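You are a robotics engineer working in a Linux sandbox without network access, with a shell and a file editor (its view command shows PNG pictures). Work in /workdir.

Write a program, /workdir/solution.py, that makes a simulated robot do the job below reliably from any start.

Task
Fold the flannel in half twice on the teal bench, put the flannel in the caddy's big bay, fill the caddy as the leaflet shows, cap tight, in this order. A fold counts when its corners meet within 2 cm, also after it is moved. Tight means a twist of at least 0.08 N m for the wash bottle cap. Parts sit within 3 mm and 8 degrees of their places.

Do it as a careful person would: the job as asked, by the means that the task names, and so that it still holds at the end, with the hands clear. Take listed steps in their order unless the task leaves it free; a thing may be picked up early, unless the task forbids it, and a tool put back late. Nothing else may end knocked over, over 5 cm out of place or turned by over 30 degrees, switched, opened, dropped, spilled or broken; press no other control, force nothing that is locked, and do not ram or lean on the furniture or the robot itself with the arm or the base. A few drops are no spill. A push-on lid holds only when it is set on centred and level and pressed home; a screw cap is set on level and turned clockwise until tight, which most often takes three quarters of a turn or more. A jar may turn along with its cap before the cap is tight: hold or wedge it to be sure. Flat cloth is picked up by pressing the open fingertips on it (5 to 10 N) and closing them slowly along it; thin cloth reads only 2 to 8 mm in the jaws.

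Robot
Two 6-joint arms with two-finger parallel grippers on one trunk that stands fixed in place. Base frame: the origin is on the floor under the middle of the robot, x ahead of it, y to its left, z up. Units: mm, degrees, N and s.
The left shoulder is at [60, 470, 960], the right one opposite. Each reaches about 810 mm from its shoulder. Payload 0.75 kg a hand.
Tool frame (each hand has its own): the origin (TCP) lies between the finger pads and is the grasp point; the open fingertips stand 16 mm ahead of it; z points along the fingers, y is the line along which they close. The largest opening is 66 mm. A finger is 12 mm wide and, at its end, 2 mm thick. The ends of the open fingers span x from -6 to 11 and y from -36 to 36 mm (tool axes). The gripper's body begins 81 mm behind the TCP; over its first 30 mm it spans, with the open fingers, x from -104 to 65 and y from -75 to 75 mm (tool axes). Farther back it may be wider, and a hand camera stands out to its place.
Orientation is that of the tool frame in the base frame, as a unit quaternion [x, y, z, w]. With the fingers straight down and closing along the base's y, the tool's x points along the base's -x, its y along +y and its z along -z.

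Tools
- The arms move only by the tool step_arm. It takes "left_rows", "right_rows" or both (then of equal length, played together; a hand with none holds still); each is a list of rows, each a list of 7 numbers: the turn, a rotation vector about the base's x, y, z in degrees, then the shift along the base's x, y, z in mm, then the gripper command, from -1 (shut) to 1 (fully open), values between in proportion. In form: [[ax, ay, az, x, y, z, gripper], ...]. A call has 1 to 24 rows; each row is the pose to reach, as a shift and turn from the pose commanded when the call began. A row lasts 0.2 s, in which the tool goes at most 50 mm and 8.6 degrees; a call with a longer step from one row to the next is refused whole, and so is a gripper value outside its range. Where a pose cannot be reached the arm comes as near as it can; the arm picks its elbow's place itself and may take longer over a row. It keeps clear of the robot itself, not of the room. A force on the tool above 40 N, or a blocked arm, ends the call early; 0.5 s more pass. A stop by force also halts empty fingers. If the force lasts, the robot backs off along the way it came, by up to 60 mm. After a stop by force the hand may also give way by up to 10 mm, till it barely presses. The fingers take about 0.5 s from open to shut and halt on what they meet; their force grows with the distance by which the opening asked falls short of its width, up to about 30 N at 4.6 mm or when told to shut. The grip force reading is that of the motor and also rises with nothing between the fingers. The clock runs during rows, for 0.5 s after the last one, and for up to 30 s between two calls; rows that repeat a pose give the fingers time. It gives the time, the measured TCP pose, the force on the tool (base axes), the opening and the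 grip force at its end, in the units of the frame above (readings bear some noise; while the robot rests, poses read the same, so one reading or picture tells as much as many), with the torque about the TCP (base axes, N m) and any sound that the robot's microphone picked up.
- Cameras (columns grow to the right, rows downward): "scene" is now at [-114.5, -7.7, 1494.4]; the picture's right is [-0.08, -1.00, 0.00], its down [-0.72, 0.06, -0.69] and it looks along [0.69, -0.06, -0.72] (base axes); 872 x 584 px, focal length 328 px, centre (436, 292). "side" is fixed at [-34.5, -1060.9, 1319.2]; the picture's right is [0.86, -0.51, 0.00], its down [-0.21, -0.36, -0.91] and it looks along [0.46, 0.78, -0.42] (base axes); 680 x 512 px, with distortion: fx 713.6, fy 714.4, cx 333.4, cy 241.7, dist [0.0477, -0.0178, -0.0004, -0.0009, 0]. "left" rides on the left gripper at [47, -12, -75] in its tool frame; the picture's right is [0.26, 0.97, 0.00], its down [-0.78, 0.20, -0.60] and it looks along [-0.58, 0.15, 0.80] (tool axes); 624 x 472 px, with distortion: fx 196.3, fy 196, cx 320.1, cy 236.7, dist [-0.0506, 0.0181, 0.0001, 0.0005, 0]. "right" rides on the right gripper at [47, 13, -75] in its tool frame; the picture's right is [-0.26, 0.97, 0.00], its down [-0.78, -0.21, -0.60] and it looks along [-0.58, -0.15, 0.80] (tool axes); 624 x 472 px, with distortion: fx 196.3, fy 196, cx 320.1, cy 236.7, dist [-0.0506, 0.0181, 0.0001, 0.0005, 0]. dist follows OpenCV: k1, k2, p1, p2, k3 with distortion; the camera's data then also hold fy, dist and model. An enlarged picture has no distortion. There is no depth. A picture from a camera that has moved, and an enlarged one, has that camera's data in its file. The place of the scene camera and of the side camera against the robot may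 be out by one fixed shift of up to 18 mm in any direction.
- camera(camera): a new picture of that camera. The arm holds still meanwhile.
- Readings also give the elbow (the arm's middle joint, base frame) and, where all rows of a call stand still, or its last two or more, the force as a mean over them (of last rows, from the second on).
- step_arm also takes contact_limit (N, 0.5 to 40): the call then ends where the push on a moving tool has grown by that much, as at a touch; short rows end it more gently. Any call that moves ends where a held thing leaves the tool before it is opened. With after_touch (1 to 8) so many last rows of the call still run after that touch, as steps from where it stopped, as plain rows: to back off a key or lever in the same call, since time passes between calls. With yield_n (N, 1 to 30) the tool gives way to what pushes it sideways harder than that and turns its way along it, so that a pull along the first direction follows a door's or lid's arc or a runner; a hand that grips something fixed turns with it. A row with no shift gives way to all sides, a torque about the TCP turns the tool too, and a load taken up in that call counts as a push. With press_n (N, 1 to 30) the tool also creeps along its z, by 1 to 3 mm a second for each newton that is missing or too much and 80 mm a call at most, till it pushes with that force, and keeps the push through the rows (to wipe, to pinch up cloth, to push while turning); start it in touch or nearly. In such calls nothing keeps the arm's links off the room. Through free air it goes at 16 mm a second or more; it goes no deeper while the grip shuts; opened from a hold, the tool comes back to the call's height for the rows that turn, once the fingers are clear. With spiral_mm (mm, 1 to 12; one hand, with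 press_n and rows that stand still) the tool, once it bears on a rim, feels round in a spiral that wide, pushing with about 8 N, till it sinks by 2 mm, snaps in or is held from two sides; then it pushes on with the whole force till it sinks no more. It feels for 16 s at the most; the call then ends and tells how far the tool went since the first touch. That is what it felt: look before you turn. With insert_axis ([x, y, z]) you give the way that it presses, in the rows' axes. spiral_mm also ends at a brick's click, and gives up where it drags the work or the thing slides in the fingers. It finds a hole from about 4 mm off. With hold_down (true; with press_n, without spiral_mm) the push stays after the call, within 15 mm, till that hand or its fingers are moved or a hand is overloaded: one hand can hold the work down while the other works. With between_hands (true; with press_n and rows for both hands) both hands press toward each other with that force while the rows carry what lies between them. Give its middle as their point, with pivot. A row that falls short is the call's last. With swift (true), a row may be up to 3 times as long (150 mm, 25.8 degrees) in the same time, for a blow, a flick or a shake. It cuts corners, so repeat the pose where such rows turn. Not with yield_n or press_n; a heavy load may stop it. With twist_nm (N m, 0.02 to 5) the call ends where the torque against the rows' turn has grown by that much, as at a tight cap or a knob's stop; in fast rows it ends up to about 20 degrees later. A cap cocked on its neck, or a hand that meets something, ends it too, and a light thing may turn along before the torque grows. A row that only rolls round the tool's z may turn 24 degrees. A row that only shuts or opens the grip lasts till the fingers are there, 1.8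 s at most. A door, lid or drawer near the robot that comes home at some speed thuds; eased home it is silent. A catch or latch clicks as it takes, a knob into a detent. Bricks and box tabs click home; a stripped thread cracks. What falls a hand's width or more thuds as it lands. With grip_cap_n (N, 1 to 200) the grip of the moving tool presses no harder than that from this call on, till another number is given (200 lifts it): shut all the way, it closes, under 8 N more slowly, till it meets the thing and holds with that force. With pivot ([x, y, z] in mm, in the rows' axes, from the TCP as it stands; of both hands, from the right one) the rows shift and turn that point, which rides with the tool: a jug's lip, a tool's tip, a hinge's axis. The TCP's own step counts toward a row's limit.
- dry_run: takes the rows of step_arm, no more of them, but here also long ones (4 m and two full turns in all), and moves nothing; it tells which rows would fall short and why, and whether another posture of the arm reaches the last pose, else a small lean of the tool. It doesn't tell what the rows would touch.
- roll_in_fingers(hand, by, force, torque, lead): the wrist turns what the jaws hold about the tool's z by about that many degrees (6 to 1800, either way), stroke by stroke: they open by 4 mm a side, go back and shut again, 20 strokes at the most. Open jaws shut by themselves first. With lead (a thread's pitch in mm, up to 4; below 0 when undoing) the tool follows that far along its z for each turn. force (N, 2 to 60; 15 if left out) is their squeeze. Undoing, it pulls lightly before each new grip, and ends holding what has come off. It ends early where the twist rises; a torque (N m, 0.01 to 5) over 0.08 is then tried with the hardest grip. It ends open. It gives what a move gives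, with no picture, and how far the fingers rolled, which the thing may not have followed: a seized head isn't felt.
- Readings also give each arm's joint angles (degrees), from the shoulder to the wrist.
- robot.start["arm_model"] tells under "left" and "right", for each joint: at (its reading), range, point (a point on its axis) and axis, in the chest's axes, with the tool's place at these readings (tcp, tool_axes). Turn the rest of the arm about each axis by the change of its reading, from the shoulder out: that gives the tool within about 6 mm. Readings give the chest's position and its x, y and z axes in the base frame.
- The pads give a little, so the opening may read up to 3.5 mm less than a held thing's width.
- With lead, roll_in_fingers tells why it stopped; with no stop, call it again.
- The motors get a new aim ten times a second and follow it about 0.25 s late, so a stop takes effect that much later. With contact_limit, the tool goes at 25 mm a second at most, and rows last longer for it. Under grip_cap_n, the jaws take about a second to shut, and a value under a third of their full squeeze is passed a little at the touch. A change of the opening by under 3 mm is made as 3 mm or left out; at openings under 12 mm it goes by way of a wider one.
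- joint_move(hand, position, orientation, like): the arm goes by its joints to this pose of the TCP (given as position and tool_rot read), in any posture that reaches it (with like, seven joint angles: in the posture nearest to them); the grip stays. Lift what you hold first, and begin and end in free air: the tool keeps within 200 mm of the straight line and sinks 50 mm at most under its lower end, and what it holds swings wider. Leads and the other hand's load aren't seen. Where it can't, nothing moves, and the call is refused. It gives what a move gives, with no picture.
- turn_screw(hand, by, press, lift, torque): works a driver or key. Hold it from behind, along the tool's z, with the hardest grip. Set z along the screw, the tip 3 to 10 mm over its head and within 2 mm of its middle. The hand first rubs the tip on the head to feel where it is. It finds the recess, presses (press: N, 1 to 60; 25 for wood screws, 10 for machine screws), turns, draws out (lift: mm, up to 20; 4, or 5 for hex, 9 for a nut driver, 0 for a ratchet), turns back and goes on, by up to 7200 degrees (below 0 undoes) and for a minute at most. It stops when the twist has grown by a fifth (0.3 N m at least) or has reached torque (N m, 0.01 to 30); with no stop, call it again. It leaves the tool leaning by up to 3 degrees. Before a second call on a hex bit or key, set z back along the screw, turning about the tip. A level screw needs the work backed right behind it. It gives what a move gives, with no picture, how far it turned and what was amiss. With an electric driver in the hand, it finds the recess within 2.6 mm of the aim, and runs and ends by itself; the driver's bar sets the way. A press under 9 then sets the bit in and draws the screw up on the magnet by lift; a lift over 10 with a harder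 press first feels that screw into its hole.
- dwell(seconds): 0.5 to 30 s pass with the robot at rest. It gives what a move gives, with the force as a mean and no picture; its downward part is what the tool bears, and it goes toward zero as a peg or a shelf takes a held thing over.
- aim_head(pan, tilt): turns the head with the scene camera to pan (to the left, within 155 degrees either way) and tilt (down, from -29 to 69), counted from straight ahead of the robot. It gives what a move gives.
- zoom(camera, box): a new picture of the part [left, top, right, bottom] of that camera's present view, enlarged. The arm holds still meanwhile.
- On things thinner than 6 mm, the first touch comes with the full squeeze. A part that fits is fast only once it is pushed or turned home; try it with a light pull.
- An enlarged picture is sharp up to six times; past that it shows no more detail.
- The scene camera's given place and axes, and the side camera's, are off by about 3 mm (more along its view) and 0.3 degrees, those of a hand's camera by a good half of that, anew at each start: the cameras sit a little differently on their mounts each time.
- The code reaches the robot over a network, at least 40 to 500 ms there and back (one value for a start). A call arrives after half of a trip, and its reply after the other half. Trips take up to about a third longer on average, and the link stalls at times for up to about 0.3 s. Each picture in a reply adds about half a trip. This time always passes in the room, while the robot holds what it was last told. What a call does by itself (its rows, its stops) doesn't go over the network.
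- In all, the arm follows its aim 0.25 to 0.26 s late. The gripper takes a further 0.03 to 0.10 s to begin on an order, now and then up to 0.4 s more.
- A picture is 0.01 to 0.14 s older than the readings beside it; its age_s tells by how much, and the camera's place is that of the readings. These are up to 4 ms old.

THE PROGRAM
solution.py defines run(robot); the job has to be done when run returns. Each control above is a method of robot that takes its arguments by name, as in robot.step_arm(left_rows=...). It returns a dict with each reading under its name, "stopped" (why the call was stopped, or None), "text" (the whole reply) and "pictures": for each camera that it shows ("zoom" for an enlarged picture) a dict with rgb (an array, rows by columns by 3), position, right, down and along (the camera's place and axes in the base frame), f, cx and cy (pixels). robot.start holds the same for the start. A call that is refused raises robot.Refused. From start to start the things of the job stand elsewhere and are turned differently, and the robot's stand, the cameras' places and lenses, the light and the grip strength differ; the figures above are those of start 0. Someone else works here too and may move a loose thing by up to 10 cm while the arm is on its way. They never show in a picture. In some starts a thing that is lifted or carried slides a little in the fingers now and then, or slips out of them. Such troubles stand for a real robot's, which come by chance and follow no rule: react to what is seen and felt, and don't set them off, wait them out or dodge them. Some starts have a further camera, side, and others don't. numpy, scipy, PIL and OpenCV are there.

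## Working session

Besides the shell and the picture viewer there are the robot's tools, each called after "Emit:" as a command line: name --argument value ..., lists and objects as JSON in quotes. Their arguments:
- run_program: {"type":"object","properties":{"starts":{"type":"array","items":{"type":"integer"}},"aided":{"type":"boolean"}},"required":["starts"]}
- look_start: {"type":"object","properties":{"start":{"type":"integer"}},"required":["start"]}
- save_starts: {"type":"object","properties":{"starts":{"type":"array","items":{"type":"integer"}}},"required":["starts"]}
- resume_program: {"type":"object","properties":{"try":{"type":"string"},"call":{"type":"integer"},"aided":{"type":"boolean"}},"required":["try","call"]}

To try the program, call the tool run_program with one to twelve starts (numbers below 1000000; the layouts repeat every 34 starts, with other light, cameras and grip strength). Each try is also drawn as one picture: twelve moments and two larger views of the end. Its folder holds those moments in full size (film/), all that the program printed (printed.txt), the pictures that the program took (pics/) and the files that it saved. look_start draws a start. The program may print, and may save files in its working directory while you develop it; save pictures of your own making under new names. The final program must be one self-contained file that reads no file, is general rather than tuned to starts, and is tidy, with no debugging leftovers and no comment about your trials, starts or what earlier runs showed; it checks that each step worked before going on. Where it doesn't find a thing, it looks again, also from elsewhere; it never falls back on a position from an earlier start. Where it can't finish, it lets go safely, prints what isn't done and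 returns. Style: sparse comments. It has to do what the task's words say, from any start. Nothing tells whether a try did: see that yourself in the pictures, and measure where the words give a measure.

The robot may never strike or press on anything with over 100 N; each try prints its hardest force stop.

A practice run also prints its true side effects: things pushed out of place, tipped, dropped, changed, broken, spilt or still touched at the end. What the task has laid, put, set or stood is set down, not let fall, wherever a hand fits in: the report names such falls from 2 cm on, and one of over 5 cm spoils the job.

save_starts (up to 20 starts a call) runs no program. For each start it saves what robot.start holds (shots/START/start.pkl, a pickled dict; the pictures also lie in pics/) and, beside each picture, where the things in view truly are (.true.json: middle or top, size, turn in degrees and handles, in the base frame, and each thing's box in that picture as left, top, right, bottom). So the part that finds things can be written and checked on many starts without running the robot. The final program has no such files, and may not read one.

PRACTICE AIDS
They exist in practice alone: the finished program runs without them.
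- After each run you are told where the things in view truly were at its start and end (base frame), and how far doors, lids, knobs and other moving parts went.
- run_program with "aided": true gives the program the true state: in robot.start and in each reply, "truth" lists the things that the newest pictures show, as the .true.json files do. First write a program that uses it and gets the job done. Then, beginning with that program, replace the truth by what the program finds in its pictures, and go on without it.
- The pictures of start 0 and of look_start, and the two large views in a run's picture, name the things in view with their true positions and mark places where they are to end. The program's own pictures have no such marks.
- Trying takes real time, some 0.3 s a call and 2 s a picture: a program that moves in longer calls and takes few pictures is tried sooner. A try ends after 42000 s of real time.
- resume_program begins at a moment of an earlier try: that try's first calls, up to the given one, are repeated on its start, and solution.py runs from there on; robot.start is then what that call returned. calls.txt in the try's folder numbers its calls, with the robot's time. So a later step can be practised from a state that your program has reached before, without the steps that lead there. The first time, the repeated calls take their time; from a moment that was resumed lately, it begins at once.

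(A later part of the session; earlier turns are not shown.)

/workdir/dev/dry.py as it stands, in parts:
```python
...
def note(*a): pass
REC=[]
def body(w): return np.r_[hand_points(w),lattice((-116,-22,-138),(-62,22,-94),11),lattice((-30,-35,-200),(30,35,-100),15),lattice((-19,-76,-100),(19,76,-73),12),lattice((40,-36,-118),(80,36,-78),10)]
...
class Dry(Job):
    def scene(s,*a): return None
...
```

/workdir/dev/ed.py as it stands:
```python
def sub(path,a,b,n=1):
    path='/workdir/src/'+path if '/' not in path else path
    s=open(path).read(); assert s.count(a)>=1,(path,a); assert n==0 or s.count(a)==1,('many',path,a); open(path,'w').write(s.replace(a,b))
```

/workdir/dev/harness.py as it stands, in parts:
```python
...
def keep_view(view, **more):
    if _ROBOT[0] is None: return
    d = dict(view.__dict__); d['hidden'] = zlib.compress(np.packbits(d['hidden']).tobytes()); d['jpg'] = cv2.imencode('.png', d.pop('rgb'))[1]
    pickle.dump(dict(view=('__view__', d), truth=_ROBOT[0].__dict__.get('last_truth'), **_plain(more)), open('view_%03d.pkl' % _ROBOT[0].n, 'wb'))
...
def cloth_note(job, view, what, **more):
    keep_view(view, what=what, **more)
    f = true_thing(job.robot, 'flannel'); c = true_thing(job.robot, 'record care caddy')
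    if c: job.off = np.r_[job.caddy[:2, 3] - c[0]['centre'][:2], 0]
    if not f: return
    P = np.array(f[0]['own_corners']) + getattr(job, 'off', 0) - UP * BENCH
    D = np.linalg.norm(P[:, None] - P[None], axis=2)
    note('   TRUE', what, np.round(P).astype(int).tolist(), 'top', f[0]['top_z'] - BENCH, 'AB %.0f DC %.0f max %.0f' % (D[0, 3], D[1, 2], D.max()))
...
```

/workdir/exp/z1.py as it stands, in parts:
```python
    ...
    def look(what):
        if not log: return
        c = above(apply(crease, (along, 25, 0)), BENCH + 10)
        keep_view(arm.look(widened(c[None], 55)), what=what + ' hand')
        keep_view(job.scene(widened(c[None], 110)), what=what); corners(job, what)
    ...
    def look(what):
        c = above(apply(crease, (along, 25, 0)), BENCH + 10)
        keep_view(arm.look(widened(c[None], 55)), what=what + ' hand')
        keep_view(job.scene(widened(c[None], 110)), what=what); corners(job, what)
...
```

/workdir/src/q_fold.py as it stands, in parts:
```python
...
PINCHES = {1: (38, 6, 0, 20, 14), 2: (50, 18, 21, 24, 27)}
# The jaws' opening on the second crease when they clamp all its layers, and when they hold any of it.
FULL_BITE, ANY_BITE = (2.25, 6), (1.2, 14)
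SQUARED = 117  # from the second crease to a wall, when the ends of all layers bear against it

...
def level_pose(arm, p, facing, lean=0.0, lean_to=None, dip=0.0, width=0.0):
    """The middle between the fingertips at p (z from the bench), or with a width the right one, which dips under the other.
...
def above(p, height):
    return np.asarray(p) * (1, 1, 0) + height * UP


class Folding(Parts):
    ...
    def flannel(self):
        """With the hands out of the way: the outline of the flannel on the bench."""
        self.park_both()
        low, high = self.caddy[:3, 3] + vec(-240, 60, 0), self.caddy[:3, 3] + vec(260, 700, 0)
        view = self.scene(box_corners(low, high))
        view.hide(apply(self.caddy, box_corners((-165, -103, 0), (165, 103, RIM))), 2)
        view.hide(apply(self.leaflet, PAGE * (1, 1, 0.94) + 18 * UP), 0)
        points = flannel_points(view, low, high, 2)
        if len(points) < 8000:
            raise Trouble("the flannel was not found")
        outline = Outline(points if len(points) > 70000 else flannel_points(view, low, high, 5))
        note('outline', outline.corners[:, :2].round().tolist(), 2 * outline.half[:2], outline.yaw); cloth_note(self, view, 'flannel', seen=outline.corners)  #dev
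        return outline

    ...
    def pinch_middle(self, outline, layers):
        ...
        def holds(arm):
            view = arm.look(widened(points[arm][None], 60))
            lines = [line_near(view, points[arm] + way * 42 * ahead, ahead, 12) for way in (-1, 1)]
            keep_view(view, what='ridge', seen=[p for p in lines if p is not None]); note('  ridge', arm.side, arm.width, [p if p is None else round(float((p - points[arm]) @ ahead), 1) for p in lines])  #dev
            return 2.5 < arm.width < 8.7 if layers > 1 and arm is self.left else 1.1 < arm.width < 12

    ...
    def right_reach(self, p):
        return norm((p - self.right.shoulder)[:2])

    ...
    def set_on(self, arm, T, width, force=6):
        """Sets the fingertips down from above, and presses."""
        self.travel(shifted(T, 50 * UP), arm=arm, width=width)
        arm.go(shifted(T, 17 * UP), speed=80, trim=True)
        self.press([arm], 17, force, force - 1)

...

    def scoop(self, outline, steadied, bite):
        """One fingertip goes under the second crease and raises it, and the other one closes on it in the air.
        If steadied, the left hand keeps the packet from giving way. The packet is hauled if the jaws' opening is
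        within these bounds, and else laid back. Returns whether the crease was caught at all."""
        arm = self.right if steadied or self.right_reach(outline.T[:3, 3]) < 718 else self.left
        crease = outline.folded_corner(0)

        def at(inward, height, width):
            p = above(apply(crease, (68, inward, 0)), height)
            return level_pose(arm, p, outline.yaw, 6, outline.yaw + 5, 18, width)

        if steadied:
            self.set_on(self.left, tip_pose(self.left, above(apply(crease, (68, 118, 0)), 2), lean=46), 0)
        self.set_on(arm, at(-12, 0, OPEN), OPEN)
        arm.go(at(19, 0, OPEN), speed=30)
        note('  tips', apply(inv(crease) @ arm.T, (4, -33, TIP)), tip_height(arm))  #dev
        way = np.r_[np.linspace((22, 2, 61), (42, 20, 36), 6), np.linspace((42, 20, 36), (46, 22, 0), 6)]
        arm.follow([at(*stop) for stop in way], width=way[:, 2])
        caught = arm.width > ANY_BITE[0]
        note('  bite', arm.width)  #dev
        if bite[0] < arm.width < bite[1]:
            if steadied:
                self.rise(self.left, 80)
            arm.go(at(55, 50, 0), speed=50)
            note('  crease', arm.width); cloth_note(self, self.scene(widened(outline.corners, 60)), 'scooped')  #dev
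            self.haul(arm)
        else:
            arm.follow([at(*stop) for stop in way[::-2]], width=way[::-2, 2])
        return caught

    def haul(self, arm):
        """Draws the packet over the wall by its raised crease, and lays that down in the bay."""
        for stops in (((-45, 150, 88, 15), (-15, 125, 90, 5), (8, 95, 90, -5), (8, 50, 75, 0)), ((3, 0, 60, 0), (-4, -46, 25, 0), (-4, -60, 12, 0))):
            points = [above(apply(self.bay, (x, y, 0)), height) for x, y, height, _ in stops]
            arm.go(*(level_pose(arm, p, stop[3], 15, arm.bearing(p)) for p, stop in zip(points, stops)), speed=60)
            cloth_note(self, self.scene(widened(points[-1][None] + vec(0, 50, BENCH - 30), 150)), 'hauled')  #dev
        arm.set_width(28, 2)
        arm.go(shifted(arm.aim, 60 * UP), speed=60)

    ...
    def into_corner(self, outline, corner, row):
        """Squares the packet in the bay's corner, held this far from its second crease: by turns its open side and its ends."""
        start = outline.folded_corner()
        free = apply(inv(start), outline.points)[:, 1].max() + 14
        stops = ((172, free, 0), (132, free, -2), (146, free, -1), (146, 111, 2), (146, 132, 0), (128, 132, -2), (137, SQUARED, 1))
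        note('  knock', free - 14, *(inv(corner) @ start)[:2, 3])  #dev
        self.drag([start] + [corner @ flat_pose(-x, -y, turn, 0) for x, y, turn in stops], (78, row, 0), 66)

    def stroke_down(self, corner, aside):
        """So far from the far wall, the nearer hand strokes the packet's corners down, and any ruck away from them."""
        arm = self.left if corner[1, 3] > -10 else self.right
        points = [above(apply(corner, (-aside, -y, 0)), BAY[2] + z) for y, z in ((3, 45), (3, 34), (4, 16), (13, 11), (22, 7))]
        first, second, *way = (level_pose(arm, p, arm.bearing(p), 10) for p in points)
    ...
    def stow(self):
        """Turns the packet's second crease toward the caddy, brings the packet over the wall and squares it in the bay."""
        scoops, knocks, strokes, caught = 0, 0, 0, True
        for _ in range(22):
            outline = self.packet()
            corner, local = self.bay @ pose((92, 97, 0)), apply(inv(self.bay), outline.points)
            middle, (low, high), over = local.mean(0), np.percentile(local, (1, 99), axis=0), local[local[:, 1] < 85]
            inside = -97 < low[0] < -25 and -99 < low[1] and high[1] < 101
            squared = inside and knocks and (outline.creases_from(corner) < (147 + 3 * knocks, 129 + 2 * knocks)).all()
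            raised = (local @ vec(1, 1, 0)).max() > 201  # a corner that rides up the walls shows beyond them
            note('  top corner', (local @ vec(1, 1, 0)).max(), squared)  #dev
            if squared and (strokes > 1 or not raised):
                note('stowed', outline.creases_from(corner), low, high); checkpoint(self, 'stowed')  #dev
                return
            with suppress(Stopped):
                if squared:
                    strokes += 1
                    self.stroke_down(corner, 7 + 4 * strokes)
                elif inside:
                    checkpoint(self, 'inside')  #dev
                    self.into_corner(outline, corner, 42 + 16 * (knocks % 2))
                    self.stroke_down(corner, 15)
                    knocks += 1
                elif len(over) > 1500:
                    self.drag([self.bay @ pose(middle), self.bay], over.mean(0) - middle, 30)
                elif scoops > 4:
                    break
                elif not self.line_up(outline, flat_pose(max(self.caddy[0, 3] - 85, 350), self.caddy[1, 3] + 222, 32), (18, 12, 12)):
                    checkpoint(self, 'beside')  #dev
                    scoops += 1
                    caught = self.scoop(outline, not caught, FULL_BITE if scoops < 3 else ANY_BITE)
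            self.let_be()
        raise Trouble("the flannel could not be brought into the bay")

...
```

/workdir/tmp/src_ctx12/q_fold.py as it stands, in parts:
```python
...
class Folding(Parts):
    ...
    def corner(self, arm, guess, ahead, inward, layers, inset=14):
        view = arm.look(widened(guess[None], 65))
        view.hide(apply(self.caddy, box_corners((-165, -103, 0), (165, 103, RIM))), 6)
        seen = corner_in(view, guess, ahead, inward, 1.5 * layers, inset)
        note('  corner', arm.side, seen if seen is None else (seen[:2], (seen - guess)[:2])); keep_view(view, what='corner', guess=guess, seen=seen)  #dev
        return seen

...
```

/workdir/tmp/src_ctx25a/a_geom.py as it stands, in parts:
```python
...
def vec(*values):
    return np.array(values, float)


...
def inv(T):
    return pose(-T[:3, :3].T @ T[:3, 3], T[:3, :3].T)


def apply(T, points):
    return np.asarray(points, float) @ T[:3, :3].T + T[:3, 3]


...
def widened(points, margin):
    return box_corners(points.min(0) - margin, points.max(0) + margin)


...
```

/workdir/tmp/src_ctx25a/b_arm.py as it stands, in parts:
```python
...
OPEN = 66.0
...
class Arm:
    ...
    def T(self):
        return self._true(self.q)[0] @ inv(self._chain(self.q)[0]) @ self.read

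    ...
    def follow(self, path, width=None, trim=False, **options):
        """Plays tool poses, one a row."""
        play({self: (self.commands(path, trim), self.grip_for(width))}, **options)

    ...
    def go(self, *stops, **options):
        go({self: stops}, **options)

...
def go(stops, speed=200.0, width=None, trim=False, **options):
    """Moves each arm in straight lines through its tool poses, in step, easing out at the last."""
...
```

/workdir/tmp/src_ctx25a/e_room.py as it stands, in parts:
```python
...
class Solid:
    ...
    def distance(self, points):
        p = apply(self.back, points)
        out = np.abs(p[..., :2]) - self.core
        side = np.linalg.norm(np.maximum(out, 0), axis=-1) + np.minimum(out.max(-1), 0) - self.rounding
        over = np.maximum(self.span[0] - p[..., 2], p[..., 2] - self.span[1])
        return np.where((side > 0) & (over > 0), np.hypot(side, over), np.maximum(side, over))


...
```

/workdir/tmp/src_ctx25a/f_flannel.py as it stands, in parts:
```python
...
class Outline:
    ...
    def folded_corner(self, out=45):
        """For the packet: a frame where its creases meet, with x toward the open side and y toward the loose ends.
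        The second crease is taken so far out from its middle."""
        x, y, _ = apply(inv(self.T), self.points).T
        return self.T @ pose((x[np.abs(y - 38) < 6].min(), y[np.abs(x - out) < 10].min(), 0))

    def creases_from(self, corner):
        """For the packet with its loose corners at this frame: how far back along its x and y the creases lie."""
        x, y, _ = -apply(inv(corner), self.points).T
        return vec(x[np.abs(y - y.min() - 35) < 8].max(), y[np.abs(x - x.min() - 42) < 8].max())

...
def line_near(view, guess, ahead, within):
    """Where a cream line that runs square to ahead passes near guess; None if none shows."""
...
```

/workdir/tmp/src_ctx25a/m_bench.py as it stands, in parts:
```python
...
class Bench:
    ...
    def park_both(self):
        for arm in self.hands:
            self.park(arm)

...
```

```bash
cd /workdir && cat src/b_arm.py; cat src/y_job.py; cat dev/dry.py
```

```text
# ---------------------------------------------------------------- arms

JOINTS = [0, 1, 3, 4, 5, 6]
LINKS, REACH = 606.0, 597.0
WRIST = 200.0
TIP = 16.0
OPEN = 66.0
STIFFNESS = vec(250e3, 500e3, 400e3, 60e3, 150e3, 20e3)
# Unknowns of an arm: joint zeros, foot shift and turn, camera mount shift and turn, sag.
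DOUBT = np.r_[[2 * DEG] * 6, 11, 11, 5, [0.35 * DEG] * 3, [0.5] * 3, [0.25 * DEG] * 3, [0.3 * DEG] * 2]


class Arm:
    """One arm, moved in the bench's frame. It learns how its readings differ from where it truly is."""

    def __init__(self, robot, side):
        self.robot, self.side, self.reply = robot, side, robot.start
        model = robot.start["arm_model"][side]
        chest = np.array(robot.start["chest position"], float)
        self.home = np.radians(model["at"])[JOINTS]
        self.limits = np.radians(model["range"])[JOINTS]
        self.limits[2, 0] = 19 * DEG
        self.points = np.array(model["point"], float)[JOINTS] + chest
        self.axes = unit(np.array(model["axis"], float)[JOINTS])
        self.tool = pose(np.array(model["tcp"]) + chest, square_up(np.array(model["tool_axes"]).T))
        self.shoulder = self.points[1]
        self.error = np.zeros(len(DOUBT))
        self.error_cov = np.diag(DOUBT ** 2)
        self.sightings = []
        self.grip = 1.0
        self.take(robot.start)
        self.wide = View(robot.start["pictures"][side])
        self.mounts, self.lenses = [inv(self.read) @ self.wide.told], []
        self.lens = self.mounts[0]
        self.find_fingers(self.wide)
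        self.rest()

    def _chain(self, q):
        R, t = np.eye(3), np.zeros(3)
        points, axes = np.zeros((6, 3)), np.zeros((6, 3))
        for j in range(6):
            points[j], axes[j] = R @ self.points[j] + t, R @ self.axes[j]
            turn = rot(axes[j] * (q[j] - self.home[j]))
            R, t = turn @ R, turn @ (t - points[j]) + points[j]
        T = pose(t, R) @ self.tool
        return T, np.r_[np.cross(axes, T[:3, 3] - points).T, axes.T], points

    def _true(self, q, error=None):
        e = self.error if error is None else error
        T, J, points = self._chain(q)
        out = [norm((points[4] - points[j])[:2]) / 500 for j in (1, 2)]
        T, J, _ = self._chain(q + e[:6] + np.r_[0, e[18:20] * out, 0, 0, 0])
        foot = pose(self.shoulder + e[6:9], rot(e[9:12])) @ pose(-self.shoulder)
        return foot @ T, J

    def _solve(self, T, q, forward):
        """The joint angles, on from q, that come nearest to this pose."""
        (low, high), tried = self.limits.T, []
        for _ in range(30):
            now, J = forward(q)[:2]
            miss = gap(T, now) * vec(1, 1, 1, 200, 200, 200)
            tried.append((norm(miss), q))
            if norm(miss) < 0.01:
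                break
            J = J * vec(1, 1, 1, 200, 200, 200)[:, None]
            for _ in range(3):
                step = np.linalg.solve(J.T @ J + 4 * np.eye(6), J.T @ miss)
                blocked = (q <= low) & (step < 0) | (q >= high) & (step > 0)
                if not blocked.any():
                    break
                J[:, blocked] = 0
            q = np.clip(q + step * 0.4 / max(np.abs(step).max(), 0.4), low, high)
        return min(tried, key=lambda pair: pair[0])[1]

    def take(self, reply):
        self.reply = reply
        x, y, z, w = unit(self.value("tool_rot"))
        R = rot(unit(vec(x, y, z)) * 2 * np.arctan2(norm(vec(x, y, z)), w))
        self.read = pose(self.value("position"), R)
        self.q = self._solve(self.read, np.radians(self.value("joint angles"))[JOINTS], self._chain)

    def value(self, name):
        return np.array(self.reply[f"{self.side}_{name}"], float)

    @property
    def T(self):
        return self._true(self.q)[0] @ inv(self._chain(self.q)[0]) @ self.read

    @property
    def facing(self):
        return facing_of(self.aim)

    @property
    def roll(self):
        return wrap(self.facing - self.bearing(self.aim[:3, 3]))

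    @property
    def width(self):
        return float(self.value("width"))

    def stretch(self, T):
        """How far beyond reach this tool pose lies (negative: within). Low down, the shoulder's range shortens it."""
        to = apply(T, (0, 0, -WRIST)) - self.shoulder - self.error[6:9]
        kink = 77.2 * DEG - self.limits[1, 1] - self.error[1] - np.arcsin(to[2] / norm(to))
        return norm(to) - min(REACH, LINKS * np.cos(max(kink, 0)))

    def bend(self, T):
        """By how many degrees the wrist is bent in this tool pose: in all, and downward."""
        to = apply(T, (0, 0, -WRIST)) - self.shoulder
        rise = np.arcsin(to[2] / norm(to)) - np.arccos(min(norm(to) / LINKS, 1))
        along, under = (T[:3, 2] @ (toward(heading(to)) * np.cos(a) + UP * np.sin(a)) for a in (rise, rise - np.pi / 2))
        return np.degrees(np.arccos(along)), np.degrees(np.arctan2(under, along))

    def bearing(self, p):
        return heading(np.asarray(p)[:2] - self.shoulder[:2])

    # Seeing

    def _camera(self, q, error):
        return self._true(q, error)[0] @ self.lens @ pose(error[12:15], rot(error[15:18]))

    def _camera_slopes(self, q):
        T = self._camera(q, self.error)
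        return T, np.stack([gap(self._camera(q, self.error + d), T) / d.sum()
                            for d in np.diag(DOUBT * 0.01)], 1)

    def camera_cov(self):
        H = self._camera_slopes(self.q)[1]
        return H @ self.error_cov @ H.T + spread(0.5, 0.15)

    def placed(self, view):
        view.tool = self.T
        view.T = view.tool @ self.lens @ pose(self.error[12:15], rot(self.error[15:18]))
        return view

    def look(self, around=None):
        """A picture from the hand, enlarged about these points if any are given."""
        if around is None:
            picture = self.robot.camera(camera=self.side)["pictures"][self.side]
        else:
            box = self.placed(copy.copy(self.wide)).box_about(around)
            picture = self.robot.zoom(camera=self.side, box=box)["pictures"]["zoom"]
        view = View(picture)
        self.mounts = self.mounts[-30:] + [inv(self.read) @ view.told]
        self.read = view.told @ inv(mean_pose(self.mounts))
        self.q = self._solve(self.read, self.q, self._chain)
        self.placed(view)
        for side in (-1, 1):
            for part in FINGER:
                view.hide(apply(view.tool, (part + vec(0, self.width / 2, 0)) * vec(1, side, 1)))
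        return view

    def find_fingers(self, view):
        lens = fit_fingers(view, mean_pose(self.mounts), self.width)
        if lens is not None:
            self.lenses.append(lens)
            self.lens = mean_pose(self.lenses)

    def learn(self, camera, cov):
        """Takes in that the camera, at the present joint readings, truly stands at this pose."""
        self.sightings.append((self.q.copy(), camera, np.linalg.inv(cov + spread(0.3, 0.08))))
        for _ in range(3):
            A, b = np.diag(DOUBT ** -2), -self.error / DOUBT ** 2
            for q, seen, weight in self.sightings:
                T, H = self._camera_slopes(q)
                miss = gap(seen, T)
                weight = weight / (1 + (miss @ weight @ miss / 60 if _ else 0))
                A, b = A + H.T @ weight @ H, b + H.T @ weight @ miss
            self.error_cov = np.linalg.inv(A)
            self.error = self.error + self.error_cov @ b
        self.aim = self._true(self.goal)[0]

    # Moving

    def _lead(self, q):
        """How far each joint's command has to lead it: by its sag, by its friction on the side it moves to,
        and by what it gives under the tool's downward push."""
        T, J, points = self._chain(q)
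        out = norm(((T[:3, 3] + points[4]) / 2 - self.shoulder)[:2])
        low = vec(-0.32, 0.1 - 0.0042 * out, -0.92, -0.04, -0.17, -0.2)
        high = vec(0.3, 0.28 - 0.0014 * out, -0.14, 0.08, 0.12, 0.25)
        return ((high + low) + self.trend * (high - low)) / 2 * DEG + self.bias - self.push * J[2] / STIFFNESS

    def rest(self):
        """Takes the arm to be held just where it is, as it is after a stop."""
        self.trend, self.bias, self.push, self.adrift = np.zeros(6), np.zeros(6), 0.0, True
        self.command, self.aim, self.goal = self._chain(self.q + self._lead(self.q))[0], self.T, self.q

    def sync(self):
        """In free air: sets the commanded pose outright, if a stop has left it unknown, and bends a straight elbow."""
        if not self.adrift:
            return
        self.rest()
        T = self.commands([self.raised(self.aim, -99)])[0]
        half = rotvec_of(T[:3, :3]) / 2
        quaternion = np.r_[unit(half) * np.sin(norm(half)), np.cos(norm(half))]
        try:
            self.take(self.robot.joint_move(hand=self.side, position=T[:3, 3].tolist(), orientation=quaternion.tolist(),
                                             like=self.value("joint angles").tolist()))
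        except self.robot.Refused:
            return self.rest()
        self.command, self.aim, self.goal, self.adrift = T, self.T, self.q, False

    def commands(self, path, trim=False):
        """The commands that take the tool along these poses. With trim, the last move's miss is made up for."""
        q, commands = self.q, []
        if path[-1][2, 3] > self.aim[2, 3] + 8:
            self.push = 0.0
        for T in path:
            goal = self._solve(T, q, self._true)
            trend = np.clip(self.trend + (goal - q) / (0.08 * DEG), -1, 1)
            if trim and not commands:
                gain = np.where(trend * self.trend > 0, 1.0, 0.55) * vec(0.7, 0.7, 0.65, 0.45, 0.45, 0.45)
                self.bias = np.clip(self.bias + gain * (self.goal - q), -1.5 * DEG, 1.5 * DEG)
            self.bias = self.bias * np.exp(-np.abs(goal - q).max() / (40 * DEG))
            q, self.trend = goal, trend
            commands.append(self.holding(q))
        self.aim, self.goal = path[-1], q
        return commands

    def holding(self, q):
        aim = q + self._lead(q)
        aim[2] = max(aim[2], 15 * DEG)
        return self._chain(aim)[0]

    def follow(self, path, width=None, trim=False, **options):
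        """Plays tool poses, one a row."""
        play({self: (self.commands(path, trim), self.grip_for(width))}, **options)

    def grip_for(self, width):
        return self.grip if width is None else np.clip(np.asarray(width) / 33 - 1, -1, 1)

    def go(self, *stops, **options):
        go({self: stops}, **options)

    def raised(self, T, height):
        """T lifted to at least this height over the bench, and drawn in if it has to be."""
        T = shifted(T, UP * max(BENCH + height - T[2, 3], 0))
        while self.stretch(T) > 0:
            T = shifted(T, -2 * toward(self.bearing(T[:3, 3])))
        return T

    def arc(self, start, end, step=130.0):
        """Poses from start to end on an arc about the shoulder, so as to stay within reach and not wind or flip the wrist."""
        def unswung(T):
            way = self.bearing(T[:3, 3])
            turn = rot(UP * -way * DEG)
            roll = wrap(facing_of(T) - way)
            return vec(way, roll), pose(turn @ (T[:3, 3] - self.shoulder), rot(UP * -roll * DEG) @ turn @ T[:3, :3])

        (a, A), (b, B) = unswung(start), unswung(end)
        count = int(max(norm(end[:3, 3] - start[:3, 3]), 3 * abs(b - a)[1], 200 * norm(gap(B, A)[3:])) / step) + 1
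        poses, least = [], min(20, self.bend(start)[1] - 1, self.bend(end)[1] - 1)
        for s in np.linspace(0, 1, count + 1):
            (way, roll), T = (a + (b - a) * s) * DEG, nudged(A, gap(B, A) * s)
            T = pose(self.shoulder + rot(UP * way) @ T[:3, 3], rot(UP * (way + roll)) @ T[:3, :3])
            while self.bend(T)[1] < least:
                T[:3, :3] = rot(toward(way / DEG + 90) * 2 * DEG) @ T[:3, :3]
            poses.append(self.raised(T, -99))
        return poses[:-1] + [end]

    def swing(self, T, speed=230.0, **options):
        self.go(*self.arc(self.aim, T)[1:], speed=speed, **options)

    def settle(self, T, point=(0, 0, 0), within=0.8, depth=1.2, turn=1.0, tries=6):
        """Corrects the pose until this point of the tool lies so near to where T would have it."""
        for left in range(tries, -1, -1):
            now = self.T
            miss, twist = apply(T, point) - apply(now, point), gap(T, now)[3:]
            near = norm(miss[:2]) <= within and abs(miss[2]) <= depth and norm(twist) <= turn * DEG
            note('   settle', miss, twist / DEG)  #dev
            if near or not left:
                return near
            R = rot(twist * np.clip(2 * norm(twist) / (turn * DEG) - 1, 0, 1)) @ now[:3, :3]
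            miss[2] *= np.clip(2 * abs(miss[2]) / depth - 1, 0, 1)
            goal = pose(apply(now, point) + miss - R @ np.asarray(point, float), R)
            self.follow([goal], trim=True)

    def set_width(self, width, rows=1, **options):
        set_widths([self], width, rows, **options)


def play(moves, **options):
    """Sends commanded poses and grips, the same number for each arm."""
    arms = list(moves)
    count = len(moves[arms[0]][0])
    rows = {arm: [] for arm in arms}
    last = {arm: arm.command for arm in arms}
    for k in range(count):
        steps = {arm: gap(moves[arm][0][k], last[arm]) for arm in arms}
        parts = int(max(max(norm(d[:3]) / 49, norm(d[3:]) / (8.4 * DEG)) for d in steps.values())) + 1
        for arm in arms:
            grip = np.broadcast_to(moves[arm][1], count)[k]
            rows[arm] += [(nudged(last[arm], steps[arm] * (i + 1) / parts), grip) for i in range(parts)]
            last[arm] = moves[arm][0][k]
    for first in range(0, len(rows[arms[0]]), 24):
        call = {}
        for arm in arms:
            batch = [(gap(T, arm.command), grip) for T, grip in rows[arm][first:first + 24]]
            call[f"{arm.side}_rows"] = [[float(v) for v in (*np.degrees(d[3:]), *d[:3], grip)] for d, grip in batch]
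        reply = arms[0].robot.step_arm(**call, **options)
        stop = reply["stopped"] or next((name for name in reply if "out of reach" in name), None)
        for arm in arms:
            arm.take(reply)
            arm.command, arm.grip = rows[arm][first:first + 24][-1]
            if norm(gap(arm.command, arm.read) * vec(1, 1, 1, 200, 200, 200)) > 70:
                stop = stop or f"the {arm.side} hand did not get there"
        if stop:
            for arm in arms:
                arm.rest()
            raise Stopped(stop)


def go(stops, speed=200.0, width=None, trim=False, **options):
    """Moves each arm in straight lines through its tool poses, in step, easing out at the last."""
    paths = {arm: [arm.aim] for arm in stops}
    legs = list(zip(*stops.values()))
    for leg in legs:
        steps = {arm: gap(T, paths[arm][-1]) for arm, T in zip(stops, leg)}
        shift, turn = (max(norm(d[part]) for d in steps.values()) for part in (slice(3), slice(3, 6)))
        count = int(max(shift / (0.2 * speed), turn / (min(7.5, speed / 15) * DEG))) + 1
        shares = np.arange(1, count + 1) / count
        if leg is legs[-1] and max(shift, 200 * turn) / count > 10:
            shares = np.r_[shares[:-1], 1 - 0.4 / count, 1 - 0.12 / count, 1 - 0.02 / count, 1]
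        for arm, path in paths.items():
            path += [nudged(path[-1], steps[arm] * s) for s in shares]
    play({arm: (arm.commands(path[1:], trim), arm.grip_for(width)) for arm, path in paths.items()}, **options)


def set_widths(arms, width, rows=1, **options):
    """Moves the fingers, over so many rows, with the arms still."""
    play({arm: ([arm.command] * rows, np.linspace(arm.grip, arm.grip_for(width), rows + 1)[1:])
          for arm in arms}, **options)
# ---------------------------------------------------------------- the job

class Job(Folding):
    def steps(self):
        return [("make out the bench", self.get_ready), ("fold the flannel twice", self.fold_twice),
                ("put it in the big bay", self.stow), ("fill the caddy", self.fill), ("screw the cap on tight", self.cap_bottle)]

    def attempt(self, step):
        """Runs a step. Returns what kept it from working, if anything did."""
        try:
            step()
        except (Trouble, self.robot.Refused, ValueError, np.linalg.LinAlgError) as trouble:
            note('TROUBLE', traceback.format_exc())  #dev
            return trouble
        return None

    def do(self, steps):
        for k, (_, step) in enumerate(steps):
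            for _ in range(3):
                trouble = self.attempt(step)
                if not trouble:
                    break
                self.stand_back()
            else:
                print(f"Not done: {'; '.join(name for name, _ in steps[k:])} ({trouble})")
                return
        self.stand_back()

    def stand_back(self):
        for step in (self.unload, self.let_be, self.park_both):
            self.attempt(step)
# kinematic dry run of the cloth phase for each layout: least clearances by step
from lib import *
import inspect
from scipy.spatial import cKDTree
def note(*a): pass
REC=[]
def body(w): return np.r_[hand_points(w),lattice((-116,-22,-138),(-62,22,-94),11),lattice((-30,-35,-200),(30,35,-100),15),lattice((-19,-76,-100),(19,76,-73),12),lattice((40,-36,-118),(80,36,-78),10)]
_cmd=Arm.commands
def commands(self,path,trim=False):
    self.path=list(path); return _cmd(self,path,False)
Arm.commands=commands
def play(moves,**o):
    st=inspect.stack(0)[::-1]; st=[f for f in st if 'src/' in f.filename]; names=[f.function for f in st]; line=[f.lineno for f in st if f.filename.endswith('q_fold.py') and f.function not in ('move','press','hover','gather')][-1:]
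    step='/'.join(n for n in names if n in ('square_up','into_corner','stroke_down','line_up','knock_up','stow','tow','slide','pinch_middle','fold','scoop','haul','park','let_be','travel'))+str(line)
    n=len(next(iter(moves.values()))[0])
    for k in range(n):
        for a in moves:
            if len(getattr(a,'path',[]))==n: a.now=a.path[k]
            a.grip=float(np.broadcast_to(moves[a][1],n)[k])
        REC.append((step,[(a.now,a.width) for a in job.hands]))
    for a in moves: a.q=a.goal; a.read=a._chain(a.q)[0]; a.path=[]
import lib; lib.play=play; lib.note=note; lib.tip_height=lambda a:0; lib.tilt_of=getattr(lib,'tilt_of',lambda T:0); lib.cloth_note=lambda *a,**k:0; lib.line_near=lambda v,g,*a:g; lib.keep_view=lambda *a,**k:0
Arm.width=property(lambda a:max(3,33*(a.grip+1)))
Arm.value=lambda a,n: vec(0,0,30) if 'force' in n else np.array(a.reply[f"{a.side}_{n}"],float)
Arm.sync=lambda a:None; Arm.look=lambda *a:None
def rect(T,a,b):
    o=Outline(apply(T,lattice((-a,-b,0),(a,b,0),3)))
    if max(a,b)<100:
        q=round((o.yaw-heading(T[:3,0]))/90); o.corners,o.half[:2]=np.roll(o.corners,q,0),np.roll(o.half[:2],q)
    return o
class Dry(Job):
    def scene(s,*a): return None
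    def parked(s):
        for a in s.hands: s.park(a)
    def flannel(s): s.parked(); return s.state
    def packet(s): s.parked(); return s.state
    def tow(s,arm,spot,shift): Job.tow(s,arm,spot,shift); s.state=Outline(s.state.points+shift)
    def slide(s,o,end,spots,**k):
        Job.slide(s,o,end,spots,**k); s.state=rect(end,*o.half[:2])
    def fold(s,o,layers):
        Job.fold(s,o,layers); tip=apply(s.right.aim,(4,0,TIP))
        s.state=rect(flat_pose(tip[0]-80,tip[1]-PINCHES[layers][4]+o.half[1],90*(layers-1)),76,o.half[1])
    def scoop(s,o,st,b): return Job.scoop(s,o,bool(os.environ.get("RETRY")),b)
    def haul(s,a): Job.haul(s,a); s.state=rect(s.bay@pose((5,-10,0)),78,78)
    def knock_up(s,o,w): Job.knock_up(s,o,w); s.state=rect(flat_pose(o.T[0,3],w[1,3]+68,185),78,68)
    def into_corner(s,o,c,r): Job.into_corner(s,o,c,r); s.state=rect(c@pose((-73,-64,0)),73,64)
seen=set()
for k in (map(int,sys.argv[1:]) if sys.argv[1:] else range(34)):
    tr={t['name']:t for t in truth(k)}; c=tr['record care caddy']['centre']; key=(round(c[0]/10),round(c[1]/10))
    if key in seen and not sys.argv[1:]: continue
    seen.add(key)
    f=Fake(); f.start=shot(k); job=Dry(f); job.caddy=flat_pose(c[0],c[1]); job.area=job.caddy[:3,3]
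    job.leaflet=spot_leaflet(View(f.start["pictures"]["scene"]),job.caddy)
    for a in job.hands: a.rest(); a.now=a.aim
    P=np.array(tr['flannel']['own_corners'],float); o=Outline(P); job.state=rect(o.T,153,152)
    REC.clear(); job.fold_twice(); job.stow()
    solids=caddy_solids(job.caddy); slab=Solid(flat_pose(-115,0),300,700,-100,95)
    res={}
    for step,hands in REC:
        if 'park' in step or os.environ.get('ONLY','') not in step: continue
        pts=[apply(T,body(w)) for T,w in hands]; up=[apply(T,body(w)[body(w)[:,2]<-55]) for T,w in hands]
        d=dict(hh=cKDTree(pts[0]).query(pts[1],distance_upper_bound=60)[0].min() if norm(hands[0][0][:3,3]-hands[1][0][:3,3])<260 else 99)
        for s,p,u,(T,w),a in zip('LR',pts,up,hands,job.hands):
            d[s+'caddy']=min(x.distance(p).min() for x in solids) if T[2,3]<BENCH+120 else 99
            d[s+'leaf']=Solid(job.leaflet@pose((90,0,0)),90,214,0,310).distance(p).min(); d[s+'slab']=slab.distance(p).min(); d[s+'low']=u[:,2].min()-BENCH; d[s+'reach']=8-a.stretch(T)
        for n,v in d.items(): res.setdefault(step,{})[n]=min(res.get(step,{}).get(n,99),v)
    print(k,c[:2])
    for step,d in res.items():
        bad={n:round(v) for n,v in d.items() if v<(13 if 'low' in n else 7.5 if 'reach' in n else 5 if n=='hh' else 2.3)}
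        if bad: print('    ',step,bad)
    if os.environ.get('SEQ'):
        last=None
        for step,hands in REC:
            if os.environ['SEQ'] in step and step!=last: print(step,[(apply(T,(4,0,TIP))-job.caddy[:3,3]).round().tolist() for T,w in hands])
            last=step
```

```bash
cd /workdir && cat src/f_flannel.py; cat dev/vo.sh dev/vx.sh
```

```text
# ---------------------------------------------------------------- seeing the flannel

HALF = 151.5
SQUARE = np.array([[-1, 1, 0], [-1, -1, 0], [1, -1, 0], [1, 1, 0]], float)


def redness(view):
    way, strength, _ = tones(view)
    return strength * np.cos(way * DEG)


def flannel_points(view, low, high, height, least=0.45, step=1.0):
    """The points of the bench's plan that the flannel covers within these bounds."""
    plan = Plan(low, high, step)
    red, valid = plan.warp(view, BENCH + height, redness(view))
    labels, count = ndimage.label(closed(ndimage.binary_opening((red > least) & valid), 7 / step))
    sizes = np.bincount(labels.ravel())[1:]
    points = plan.xy[labels == sizes.argmax() + 1] if count else np.zeros((0, 2))
    return np.c_[points, np.full(len(points), BENCH)]


class Outline:
    """The flannel's outline: its pose, half sizes, and corners from near left round by near right."""

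    def __init__(self, points):
        middle, size, turn = cv2.minAreaRect(points[:, :2].astype(np.float32))
        local = apply(inv(flat_pose(*middle, wrap(turn, 90))), points)
        self.points, self.half = points, np.ptp(local, axis=0) / 2
        self.corners, self.steady = points[(local @ SQUARE.T).argmax(0)], False

    @property
    def yaw(self):
        near_left, near_right, far_right, far_left = self.corners
        return heading(far_left + far_right - near_left - near_right + np.cross(near_left + far_left - near_right - far_right, UP))

    @property
    def T(self):
        return flat_pose(*self.corners.mean(0)[:2], self.yaw)

    def measures(self, short, long, within):
        return np.abs(2 * np.sort(self.half[:2]) - (short, long)).max() < within

    def folded_corner(self, out=45):
        """For the packet: a frame where its creases meet, with x toward the open side and y toward the loose ends.
        The second crease is taken so far out from its middle."""
        x, y, _ = apply(inv(self.T), self.points).T
        return self.T @ pose((x[np.abs(y - 38) < 6].min(), y[np.abs(x - out) < 10].min(), 0))

    def creases_from(self, corner):
        """For the packet with its loose corners at this frame: how far back along its x and y the creases lie."""
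        x, y, _ = -apply(inv(corner), self.points).T
        return vec(x[np.abs(y - y.min() - 35) < 8].max(), y[np.abs(x - x.min() - 42) < 8].max())

    def turn_to_hems(self, red):
        """For the packet: renumbers the corners so that the loose ones, where the points' redness shows the hems, come last."""
        def hem(out, along):
            return np.median([red[(np.abs(along - at) < 3) & (out > 40)].max(initial=0) for at in range(-45, 46, 9)])

        x, y, _ = apply(inv(self.T), self.points).T
        quarters = round((45 - heading(np.sign([hem(x, y) - hem(-x, y), hem(y, x) - hem(-y, x)]))) / 90)
        self.corners, self.half[:2] = np.roll(self.corners, quarters, 0), np.roll(self.half[:2], quarters)

    def complete(self):
        """Makes up, from the other three, a corner of the open flannel whose tip is hidden."""
        excess = self.corners.T @ (1, -1, 1, -1)
        for k in (0, 2):
            if excess @ unit(self.corners[k - 2] - self.corners[k]) > 3:
                self.corners[k] -= excess


def line_near(view, guess, ahead, within):
    """Where a cream line that runs square to ahead passes near guess; None if none shows."""
    steps = np.arange(-within - 8, within + 8.1, 0.5)
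    pixels = view.project(guess + steps[:, None, None] * ahead + np.arange(-12, 13)[:, None] * np.cross(UP, ahead))
    red = np.ma.masked_array(view.pick(redness(view), pixels), ~view.sees(pixels, 1))
    profile = np.ma.median(np.ma.masked_less(red, 0.1), 1)
    dips = ndimage.gaussian_filter1d((np.ma.median(profile) - profile).filled(0), 4) * (np.abs(steps) <= within)
    near = (dips > dips.max() / 2) & (np.abs(steps - steps[dips.argmax()]) < 8)
    return guess + ahead * steps[near].mean() if dips.max() > 0.12 else None
#!/bin/bash
cd /workdir
cat > /tmp/x.py <<G
def experiment(job):
    revive(job); peek(job, 'start')
    $2
    job.do(job.steps()[2:3]); peek(job, 'end')
G
cat exp/z_base.py /tmp/x.py > exp/z1.py; ./build.py exp/z1.py runs/$1
#!/bin/bash
cd /workdir
cat > /tmp/x.py <<G
def experiment(job):
    revive(job); outline = job.packet(); peek(job, 'start'); corner = job.bay @ pose((92, 97, 0))
    $2
    job.let_be(); outline = job.packet(); peek(job, 'end'); note(outline.creases_from(corner))
G
cat exp/z_base.py /tmp/x.py > exp/z1.py; ./build.py exp/z1.py runs/$1
```

```bash
cd /workdir && cp -r src tmp/src_ctx26a && cd dev && cat > /tmp/e.py <<'E'
from ed import sub
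import re
s=open('../src/q_fold.py').read()
a=s.index('    def scoop(self'); b=s.index('    def haul(self')
s=s[:a]+'''    def scoop(self, outline):
        """One finger goes under the second crease, nearly flat, and the other one closes on it. The packet is hauled if they hold it."""
        arm = self.right if self.right_reach(outline.T[:3, 3]) < 718 else self.left
        crease = outline.folded_corner(0)

        def at(inward, height, width):
            p = above(apply(crease, (68, inward, 0)), height)
            return level_pose(arm, p, outline.yaw, 6, outline.yaw + 5, 30, width)

        stops = (4, 0, OPEN), (20, 8, 36), (24, 10, 0)
        self.set_on(arm, at(-14, 0, OPEN), OPEN)
        arm.go(at(*stops[0]), speed=30)
        arm.push = 0.0
        for leg in zip(stops, stops[1:]):
            way = np.linspace(*leg, 7)[1:]
            arm.follow([at(*stop) for stop in way], width=way[:, 2])
        note('  bite', arm.width)  #dev
        arm.go(at(50, 50, 0), speed=50)
        note('  crease', arm.width); cloth_note(self, self.scene(widened(outline.corners, 60)), 'scooped')  #dev
        if arm.width > 1.2:
            self.haul(arm)

'''+s[b:]
open('../src/q_fold.py','w').write(s)
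sub('q_fold.py','''# The jaws' opening on the second crease when they clamp all its layers, and when they hold any of it.
FULL_BITE, ANY_BITE = (2.25, 6), (1.2, 14)
''','')
sub('q_fold.py','''            view = arm.look(widened(points[arm][None], 60))
            lines = [line_near(view, points[arm] + way * 42 * ahead, ahead, 12) for way in (-1, 1)]
            keep_view(view, what='ridge', seen=[p for p in lines if p is not None]); note('  ridge', arm.side, arm.width, [p if p is None else round(float((p - points[arm]) @ ahead), 1) for p in lines])  #dev
''','''            note('  ridge', arm.side, arm.width)  #dev
''')
sub('q_fold.py','''held this far from its second crease: by turns its open side and its ends."""
        start = outline.folded_corner()
        free = apply(inv(start), outline.points)[:, 1].max() + 14
        stops = ((172, free, 0), (132, free, -2), (146, free, -1), (146, 111, 2), (146, 132, 0), (128, 132, -2), (137, SQUARED, 1))
        note('  knock', free - 14, *(inv(corner) @ start)[:2, 3])  #dev
''','''held this far from its second crease: by turns its open side and its ends.
        The ends come first if a lower layer shows that falls short of the others."""
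        start = outline.folded_corner()
        side, ends, _ = apply(inv(start), outline.points).T
        free, short = ends.max() + 14, ends[side > side[ends > 70].max() - 8].max()
        stops = [(172, free, 0)]
        if short < 124:
            stops += [(168, max(short - 16, 95), 2), (168, free, 0)]
        stops += [(132, free, -2), (146, free, -1), (146, 111, 2), (146, 132, 0), (128, 132, -2), (137, SQUARED, 1)]
        note('  knock', free - 14, *(inv(corner) @ start)[:2, 3], 'short', short)  #dev
''')
sub('q_fold.py','scoops, knocks, strokes, caught = 0, 0, 0, True','scoops, knocks, strokes, squared = 0, 0, 0, False')
sub('q_fold.py','''            squared = inside and knocks and (outline.creases_from(corner) < (147 + 3 * knocks, 129 + 2 * knocks)).all()
            raised = (local @ vec(1, 1, 0)).max() > 201  # a corner that rides up the walls shows beyond them
''','''            squared = inside and knocks and (squared or (outline.creases_from(corner) < (147 + 3 * knocks, 129 + 2 * knocks)).all())
            raised = knocks and strokes < 2 and (local @ vec(1, 1, 0)).max() > 203  # a corner up the walls shows beyond them
''')
sub('q_fold.py','if squared and (strokes > 1 or not raised):','if squared and not raised:')
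sub('q_fold.py','''                if squared:
                    strokes += 1
                    self.stroke_down(corner, 7 + 4 * strokes)
''','''                if raised:
                    strokes += 1
                    self.stroke_down(corner, 19 - 4 * strokes)
''')
sub('q_fold.py','''                    self.stroke_down(corner, 15)
''','')
sub('q_fold.py','caught = self.scoop(outline, not caught, FULL_BITE if scoops < 3 else ANY_BITE)','self.scoop(outline)')
sub('q_fold.py','''        self.park_both()
        cloth_note(self, self.scene(widened(corner[None, :3, 3] - vec(60, 50, 0), 100)), 'knocked')  #dev
''','')
E
python3 - < /tmp/e.py; sed -i '/def scoop(s,o,st,b)/d' dry.py; sed -n '/def stow/,/def let_be/p' ../src/q_fold.py; ONLY=scoop timeout 500 python3 dry.py
```

```text
    def stow(self):
        """Turns the packet's second crease toward the caddy, brings the packet over the wall and squares it in the bay."""
        scoops, knocks, strokes, squared = 0, 0, 0, False
        for _ in range(22):
            outline = self.packet()
            corner, local = self.bay @ pose((92, 97, 0)), apply(inv(self.bay), outline.points)
            middle, (low, high), over = local.mean(0), np.percentile(local, (1, 99), axis=0), local[local[:, 1] < 85]
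            inside = -97 < low[0] < -25 and -99 < low[1] and high[1] < 101
            squared = inside and knocks and (squared or (outline.creases_from(corner) < (147 + 3 * knocks, 129 + 2 * knocks)).all())
            raised = knocks and strokes < 2 and (local @ vec(1, 1, 0)).max() > 203  # a corner up the walls shows beyond them
            note('  top corner', (local @ vec(1, 1, 0)).max(), squared)  #dev
            if squared and not raised:
                note('stowed', outline.creases_from(corner), low, high); checkpoint(self, 'stowed')  #dev
                return
            with suppress(Stopped):
                if raised:
                    strokes += 1
                    self.stroke_down(corner, 19 - 4 * strokes)
                elif inside:
                    checkpoint(self, 'inside')  #dev
                    self.into_corner(outline, corner, 42 + 16 * (knocks % 2))
                    knocks += 1
                elif len(over) > 1500:
                    self.drag([self.bay @ pose(middle), self.bay], over.mean(0) - middle, 30)
                elif scoops > 4:
                    break
                elif not self.line_up(outline, flat_pose(max(self.caddy[0, 3] - 85, 350), self.caddy[1, 3] + 222, 32), (18, 12, 12)):
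                    checkpoint(self, 'beside')  #dev
                    scoops += 1
                    self.scoop(outline)
            self.let_be()
        raise Trouble("the flannel could not be brought into the bay")

    def let_be(self):
0 [435.0, -70.0]
     stow/scoop[288] {'Rcaddy': 1}
1 [435.0, -20.0]
     stow/scoop[288] {'Lcaddy': 1}
     stow/scoop/haul[362] {'Lcaddy': 0}
2 [435.0, -120.0]
     stow/scoop[288] {'Rcaddy': 1}
3 [485.0, -70.0]
     stow/scoop[288] {'Rcaddy': 0}
5 [535.0, -170.0]
     stow/scoop[288] {'Rcaddy': 1}
7 [385.0, -70.0]
     stow/scoop[288] {'Rcaddy': 1}
     stow/scoop/haul[362] {'Rcaddy': 2}
8 [485.0, -170.0]
     stow/scoop[288] {'Rcaddy': 1}
14 [435.0, -170.0]
     stow/scoop[288] {'Rcaddy': 1}
27 [485.0, -120.0]
     stow/scoop[288] {'Rcaddy': 1}
```

```bash
cd /workdir && grep -n "def caddy_solids" -A22 src/*.py | cut -d- -f3- | head -50; grep -n "^RIM\|^BAY\|^FINGER\|def hand_points" -A3 src/*.py | head -40; cd dev; cat >> dry.py <<'E'
    if os.environ.get('WHO'):
        best=(99,)
        for step,hands in REC:
            if os.environ['WHO'] not in step: continue
            for s,(T,w) in zip('LR',hands):
                p=apply(T,body(w))
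                for i,x in enumerate(solids):
                    d=x.distance(p); j=d.argmin()
                    if d[j]<best[0]: best=(d[j].round(1),s,i,body(w)[j].round(),(p[j]-job.caddy[:3,3]).round())
        print('   who',best)
E
WHO='scoop[' ONLY=scoop python3 dry.py 0 1 3 5
```

```text
src/e_room.py:46:def caddy_solids(caddy):
    solids = [Solid(caddy @ pose((low + high) / 2 * vec(1, 1, 0)), *(high - low)[:2] / 2, -20, high[2])
              for low, high in SOLIDS]
    return solids + [Solid(caddy @ pose(at * vec(1, 1, 0)), radius, radius, 0, top, radius)
                     for at, radius, top in ((SHORT_PEG, 3.5, 31), (TALL_PEG, 3.5, 43), (SOCKET, 11.5, 28))]


def part_solids(kind, T):
    solids = []
    for piece in kind.pieces:
        a, b = piece[:, :2].max(0)
        solids.append(Solid(T, a, b, piece[:, 2].min(), piece[:, 2].max(), a if abs(piece[:, :2]).sum(1).max() < 1.5 * a
                            and abs(a - b) < 1 else 2))
    return solids


PAGE = box_corners((0, -210, 0), (0, 210, 297))


def spot_leaflet(view, caddy):
    """The pose of the page that leans behind the caddy, counted from the middle of its foot; None if it does not show."""
    plan = Plan(caddy[:2, 3] + (170, -300), caddy[:2, 3] + (400, 300), 3.0)
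    _, strength, light = (plan.warp(view, BENCH, tone)[0] for tone in tones(view))
src/c_fit.py:4:FINGER = [
src/c_fit.py-5-    np.array([[x, y, z] for ends, y, z in [((-1, 9.2), -1, 14.7), ((-1, 9.2), 3.5, 14.7), ((-23, 21), 4, -46),
src/c_fit.py-6-                                           ((-21, 19), 28, -40)] for x in ends]),
src/c_fit.py-7-    np.array([[x, y, z] for ends, z in [((-23, 22), -42), ((-28, 29.5), -55), ((-24, 22), -76)] for x in ends
--
src/c_fit.py:100:BAY = vec(66.5, 0, 8)
src/c_fit.py-101-SHORT_PEG, TALL_PEG, SOCKET = vec(-68, 60, FLOOR), vec(-68, -4, FLOOR), vec(-62, -64, FLOOR)
src/c_fit.py-102-LONG_FRAME, SQUARE_FRAME = vec(-130, 36, FLOOR), vec(-127, -64, FLOOR)
src/c_fit.py-103-OUTLINE = np.array([[-165, -103, 0], [165, -103, 0], [165, 103, 0], [-165, 103, 0]], float)
--
src/e_room.py:8:def hand_points(width):
src/e_room.py-9-    """Points over the fingers and over the side of the gripper's body that faces them, in the tool frame."""
src/e_room.py-10-    finger = np.concatenate([lattice((-2 - 0.35 * d, 0.085 * d, TIP - d), (9 + 0.27 * d, min(3 + 0.44 * d, 28), TIP - d), 8)
src/e_room.py-11-                             for d in (0, 5, 10, 16, 23, 31, 40, 50, 60, 72)]) + vec(0, width / 2, 0)
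0 [435.0, -70.0]
     stow/scoop[288] {'Rcaddy': 1}
   who (np.float64(1.0), 'R', 3, array([ 20., -54., -24.]), array([-61., 102.,  23.]))
1 [435.0, -20.0]
     stow/scoop[288] {'Lcaddy': 1}
     stow/scoop/haul[362] {'Lcaddy': 0}
   who (np.float64(1.0), 'L', 3, array([ 20., -54., -24.]), array([-61., 102.,  23.]))
3 [485.0, -70.0]
     stow/scoop[288] {'Rcaddy': 0}
   who (np.float64(-0.2), 'R', 3, array([ 20., -54., -24.]), array([-64., 101.,  22.]))
5 [535.0, -170.0]
     stow/scoop[288] {'Rcaddy': 1}
   who (np.float64(1.0), 'R', 3, array([ 20., -54., -24.]), array([-61., 102.,  23.]))
```

```bash
cd /workdir && sed -i 's/self.caddy\[1, 3\] + 222, 32), (18, 12, 12))/self.caddy[1, 3] + 228, 32), (18, 12, 12))/' src/q_fold.py && grep -n "+ 228" src/q_fold.py && dev/vo.sh 212_start2043/ck_inside.pkl
```

```text
425:                elif not self.line_up(outline, flat_pose(max(self.caddy[0, 3] - 85, 350), self.caddy[1, 3] + 228, 32), (18, 12, 12)):
resume at call 208
2561 lines
```

Emit:
resume_program --try "212_start2043" --call 208 --aided true

```text
start 2043: the program ran to its end; ended at 464 s after 15 calls; force stops 0; side effects: none; picture: runs/230_start2043/film.png
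truly, at the start (base frame, mm): flannel middle [491.0, 261.0, 741.0], its own corners [[360.0, 440.0, 741.0], [314.0, 141.0, 741.0], [613.0, 89.0, 741.0], [659.0, 388.0, 743.0]], 100% lying open; teal bench top [620.0, 80.0, 740.0], turned -90.0 degrees; caddy's big bay top [551.0, -70.0, 748.0], turned -90.0 degrees; velvet record brush middle [344.0, -290.0, 758.0], turned 174.0 degrees; record wash bottle middle [439.0, -342.0, 780.0], turned -13.0 degrees; record weight middle [504.0, -406.0, 758.0], turned -84.0 degrees; spindle adapter middle [714.0, -255.0, 749.0], turned 42.0 degrees; spindle adapter middle [501.0, -245.0, 749.0], turned -79.0 degrees; stylus brush middle [508.0, -315.0, 760.0], turned -99.0 degrees; wash bottle cap middle [394.0, -219.0, 749.0], turned 13.0 degrees; record care caddy middle [485.0, -70.0, 761.0], turned -90.0 degrees; brush stand middle [595.0, -235.0, 749.0], turned -180.0 degrees
truly, at the end (base frame, mm): flannel middle [572.0, -31.0, 757.0], its own corners [[643.0, 17.0, 749.0], [635.0, 26.0, 751.0], [632.0, 26.0, 749.0], [635.0, 25.0, 749.0]], 23% lying open; teal bench top [620.0, 80.0, 740.0], turned -90.0 degrees; caddy's big bay top [552.0, -70.0, 748.0], turned -90.0 degrees; velvet record brush middle [344.0, -290.0, 758.0], turned 174.0 degrees; record wash bottle middle [439.0, -342.0, 780.0], turned -13.0 degrees; record weight middle [504.0, -406.0, 758.0], turned -84.0 degrees; spindle adapter middle [714.0, -255.0, 749.0], turned 42.0 degrees; spindle adapter middle [501.0, -245.0, 749.0], turned -79.0 degrees; stylus brush middle [508.0, -315.0, 760.0], turned -99.0 degrees; wash bottle cap middle [394.0, -219.0, 749.0], turned 13.0 degrees
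```

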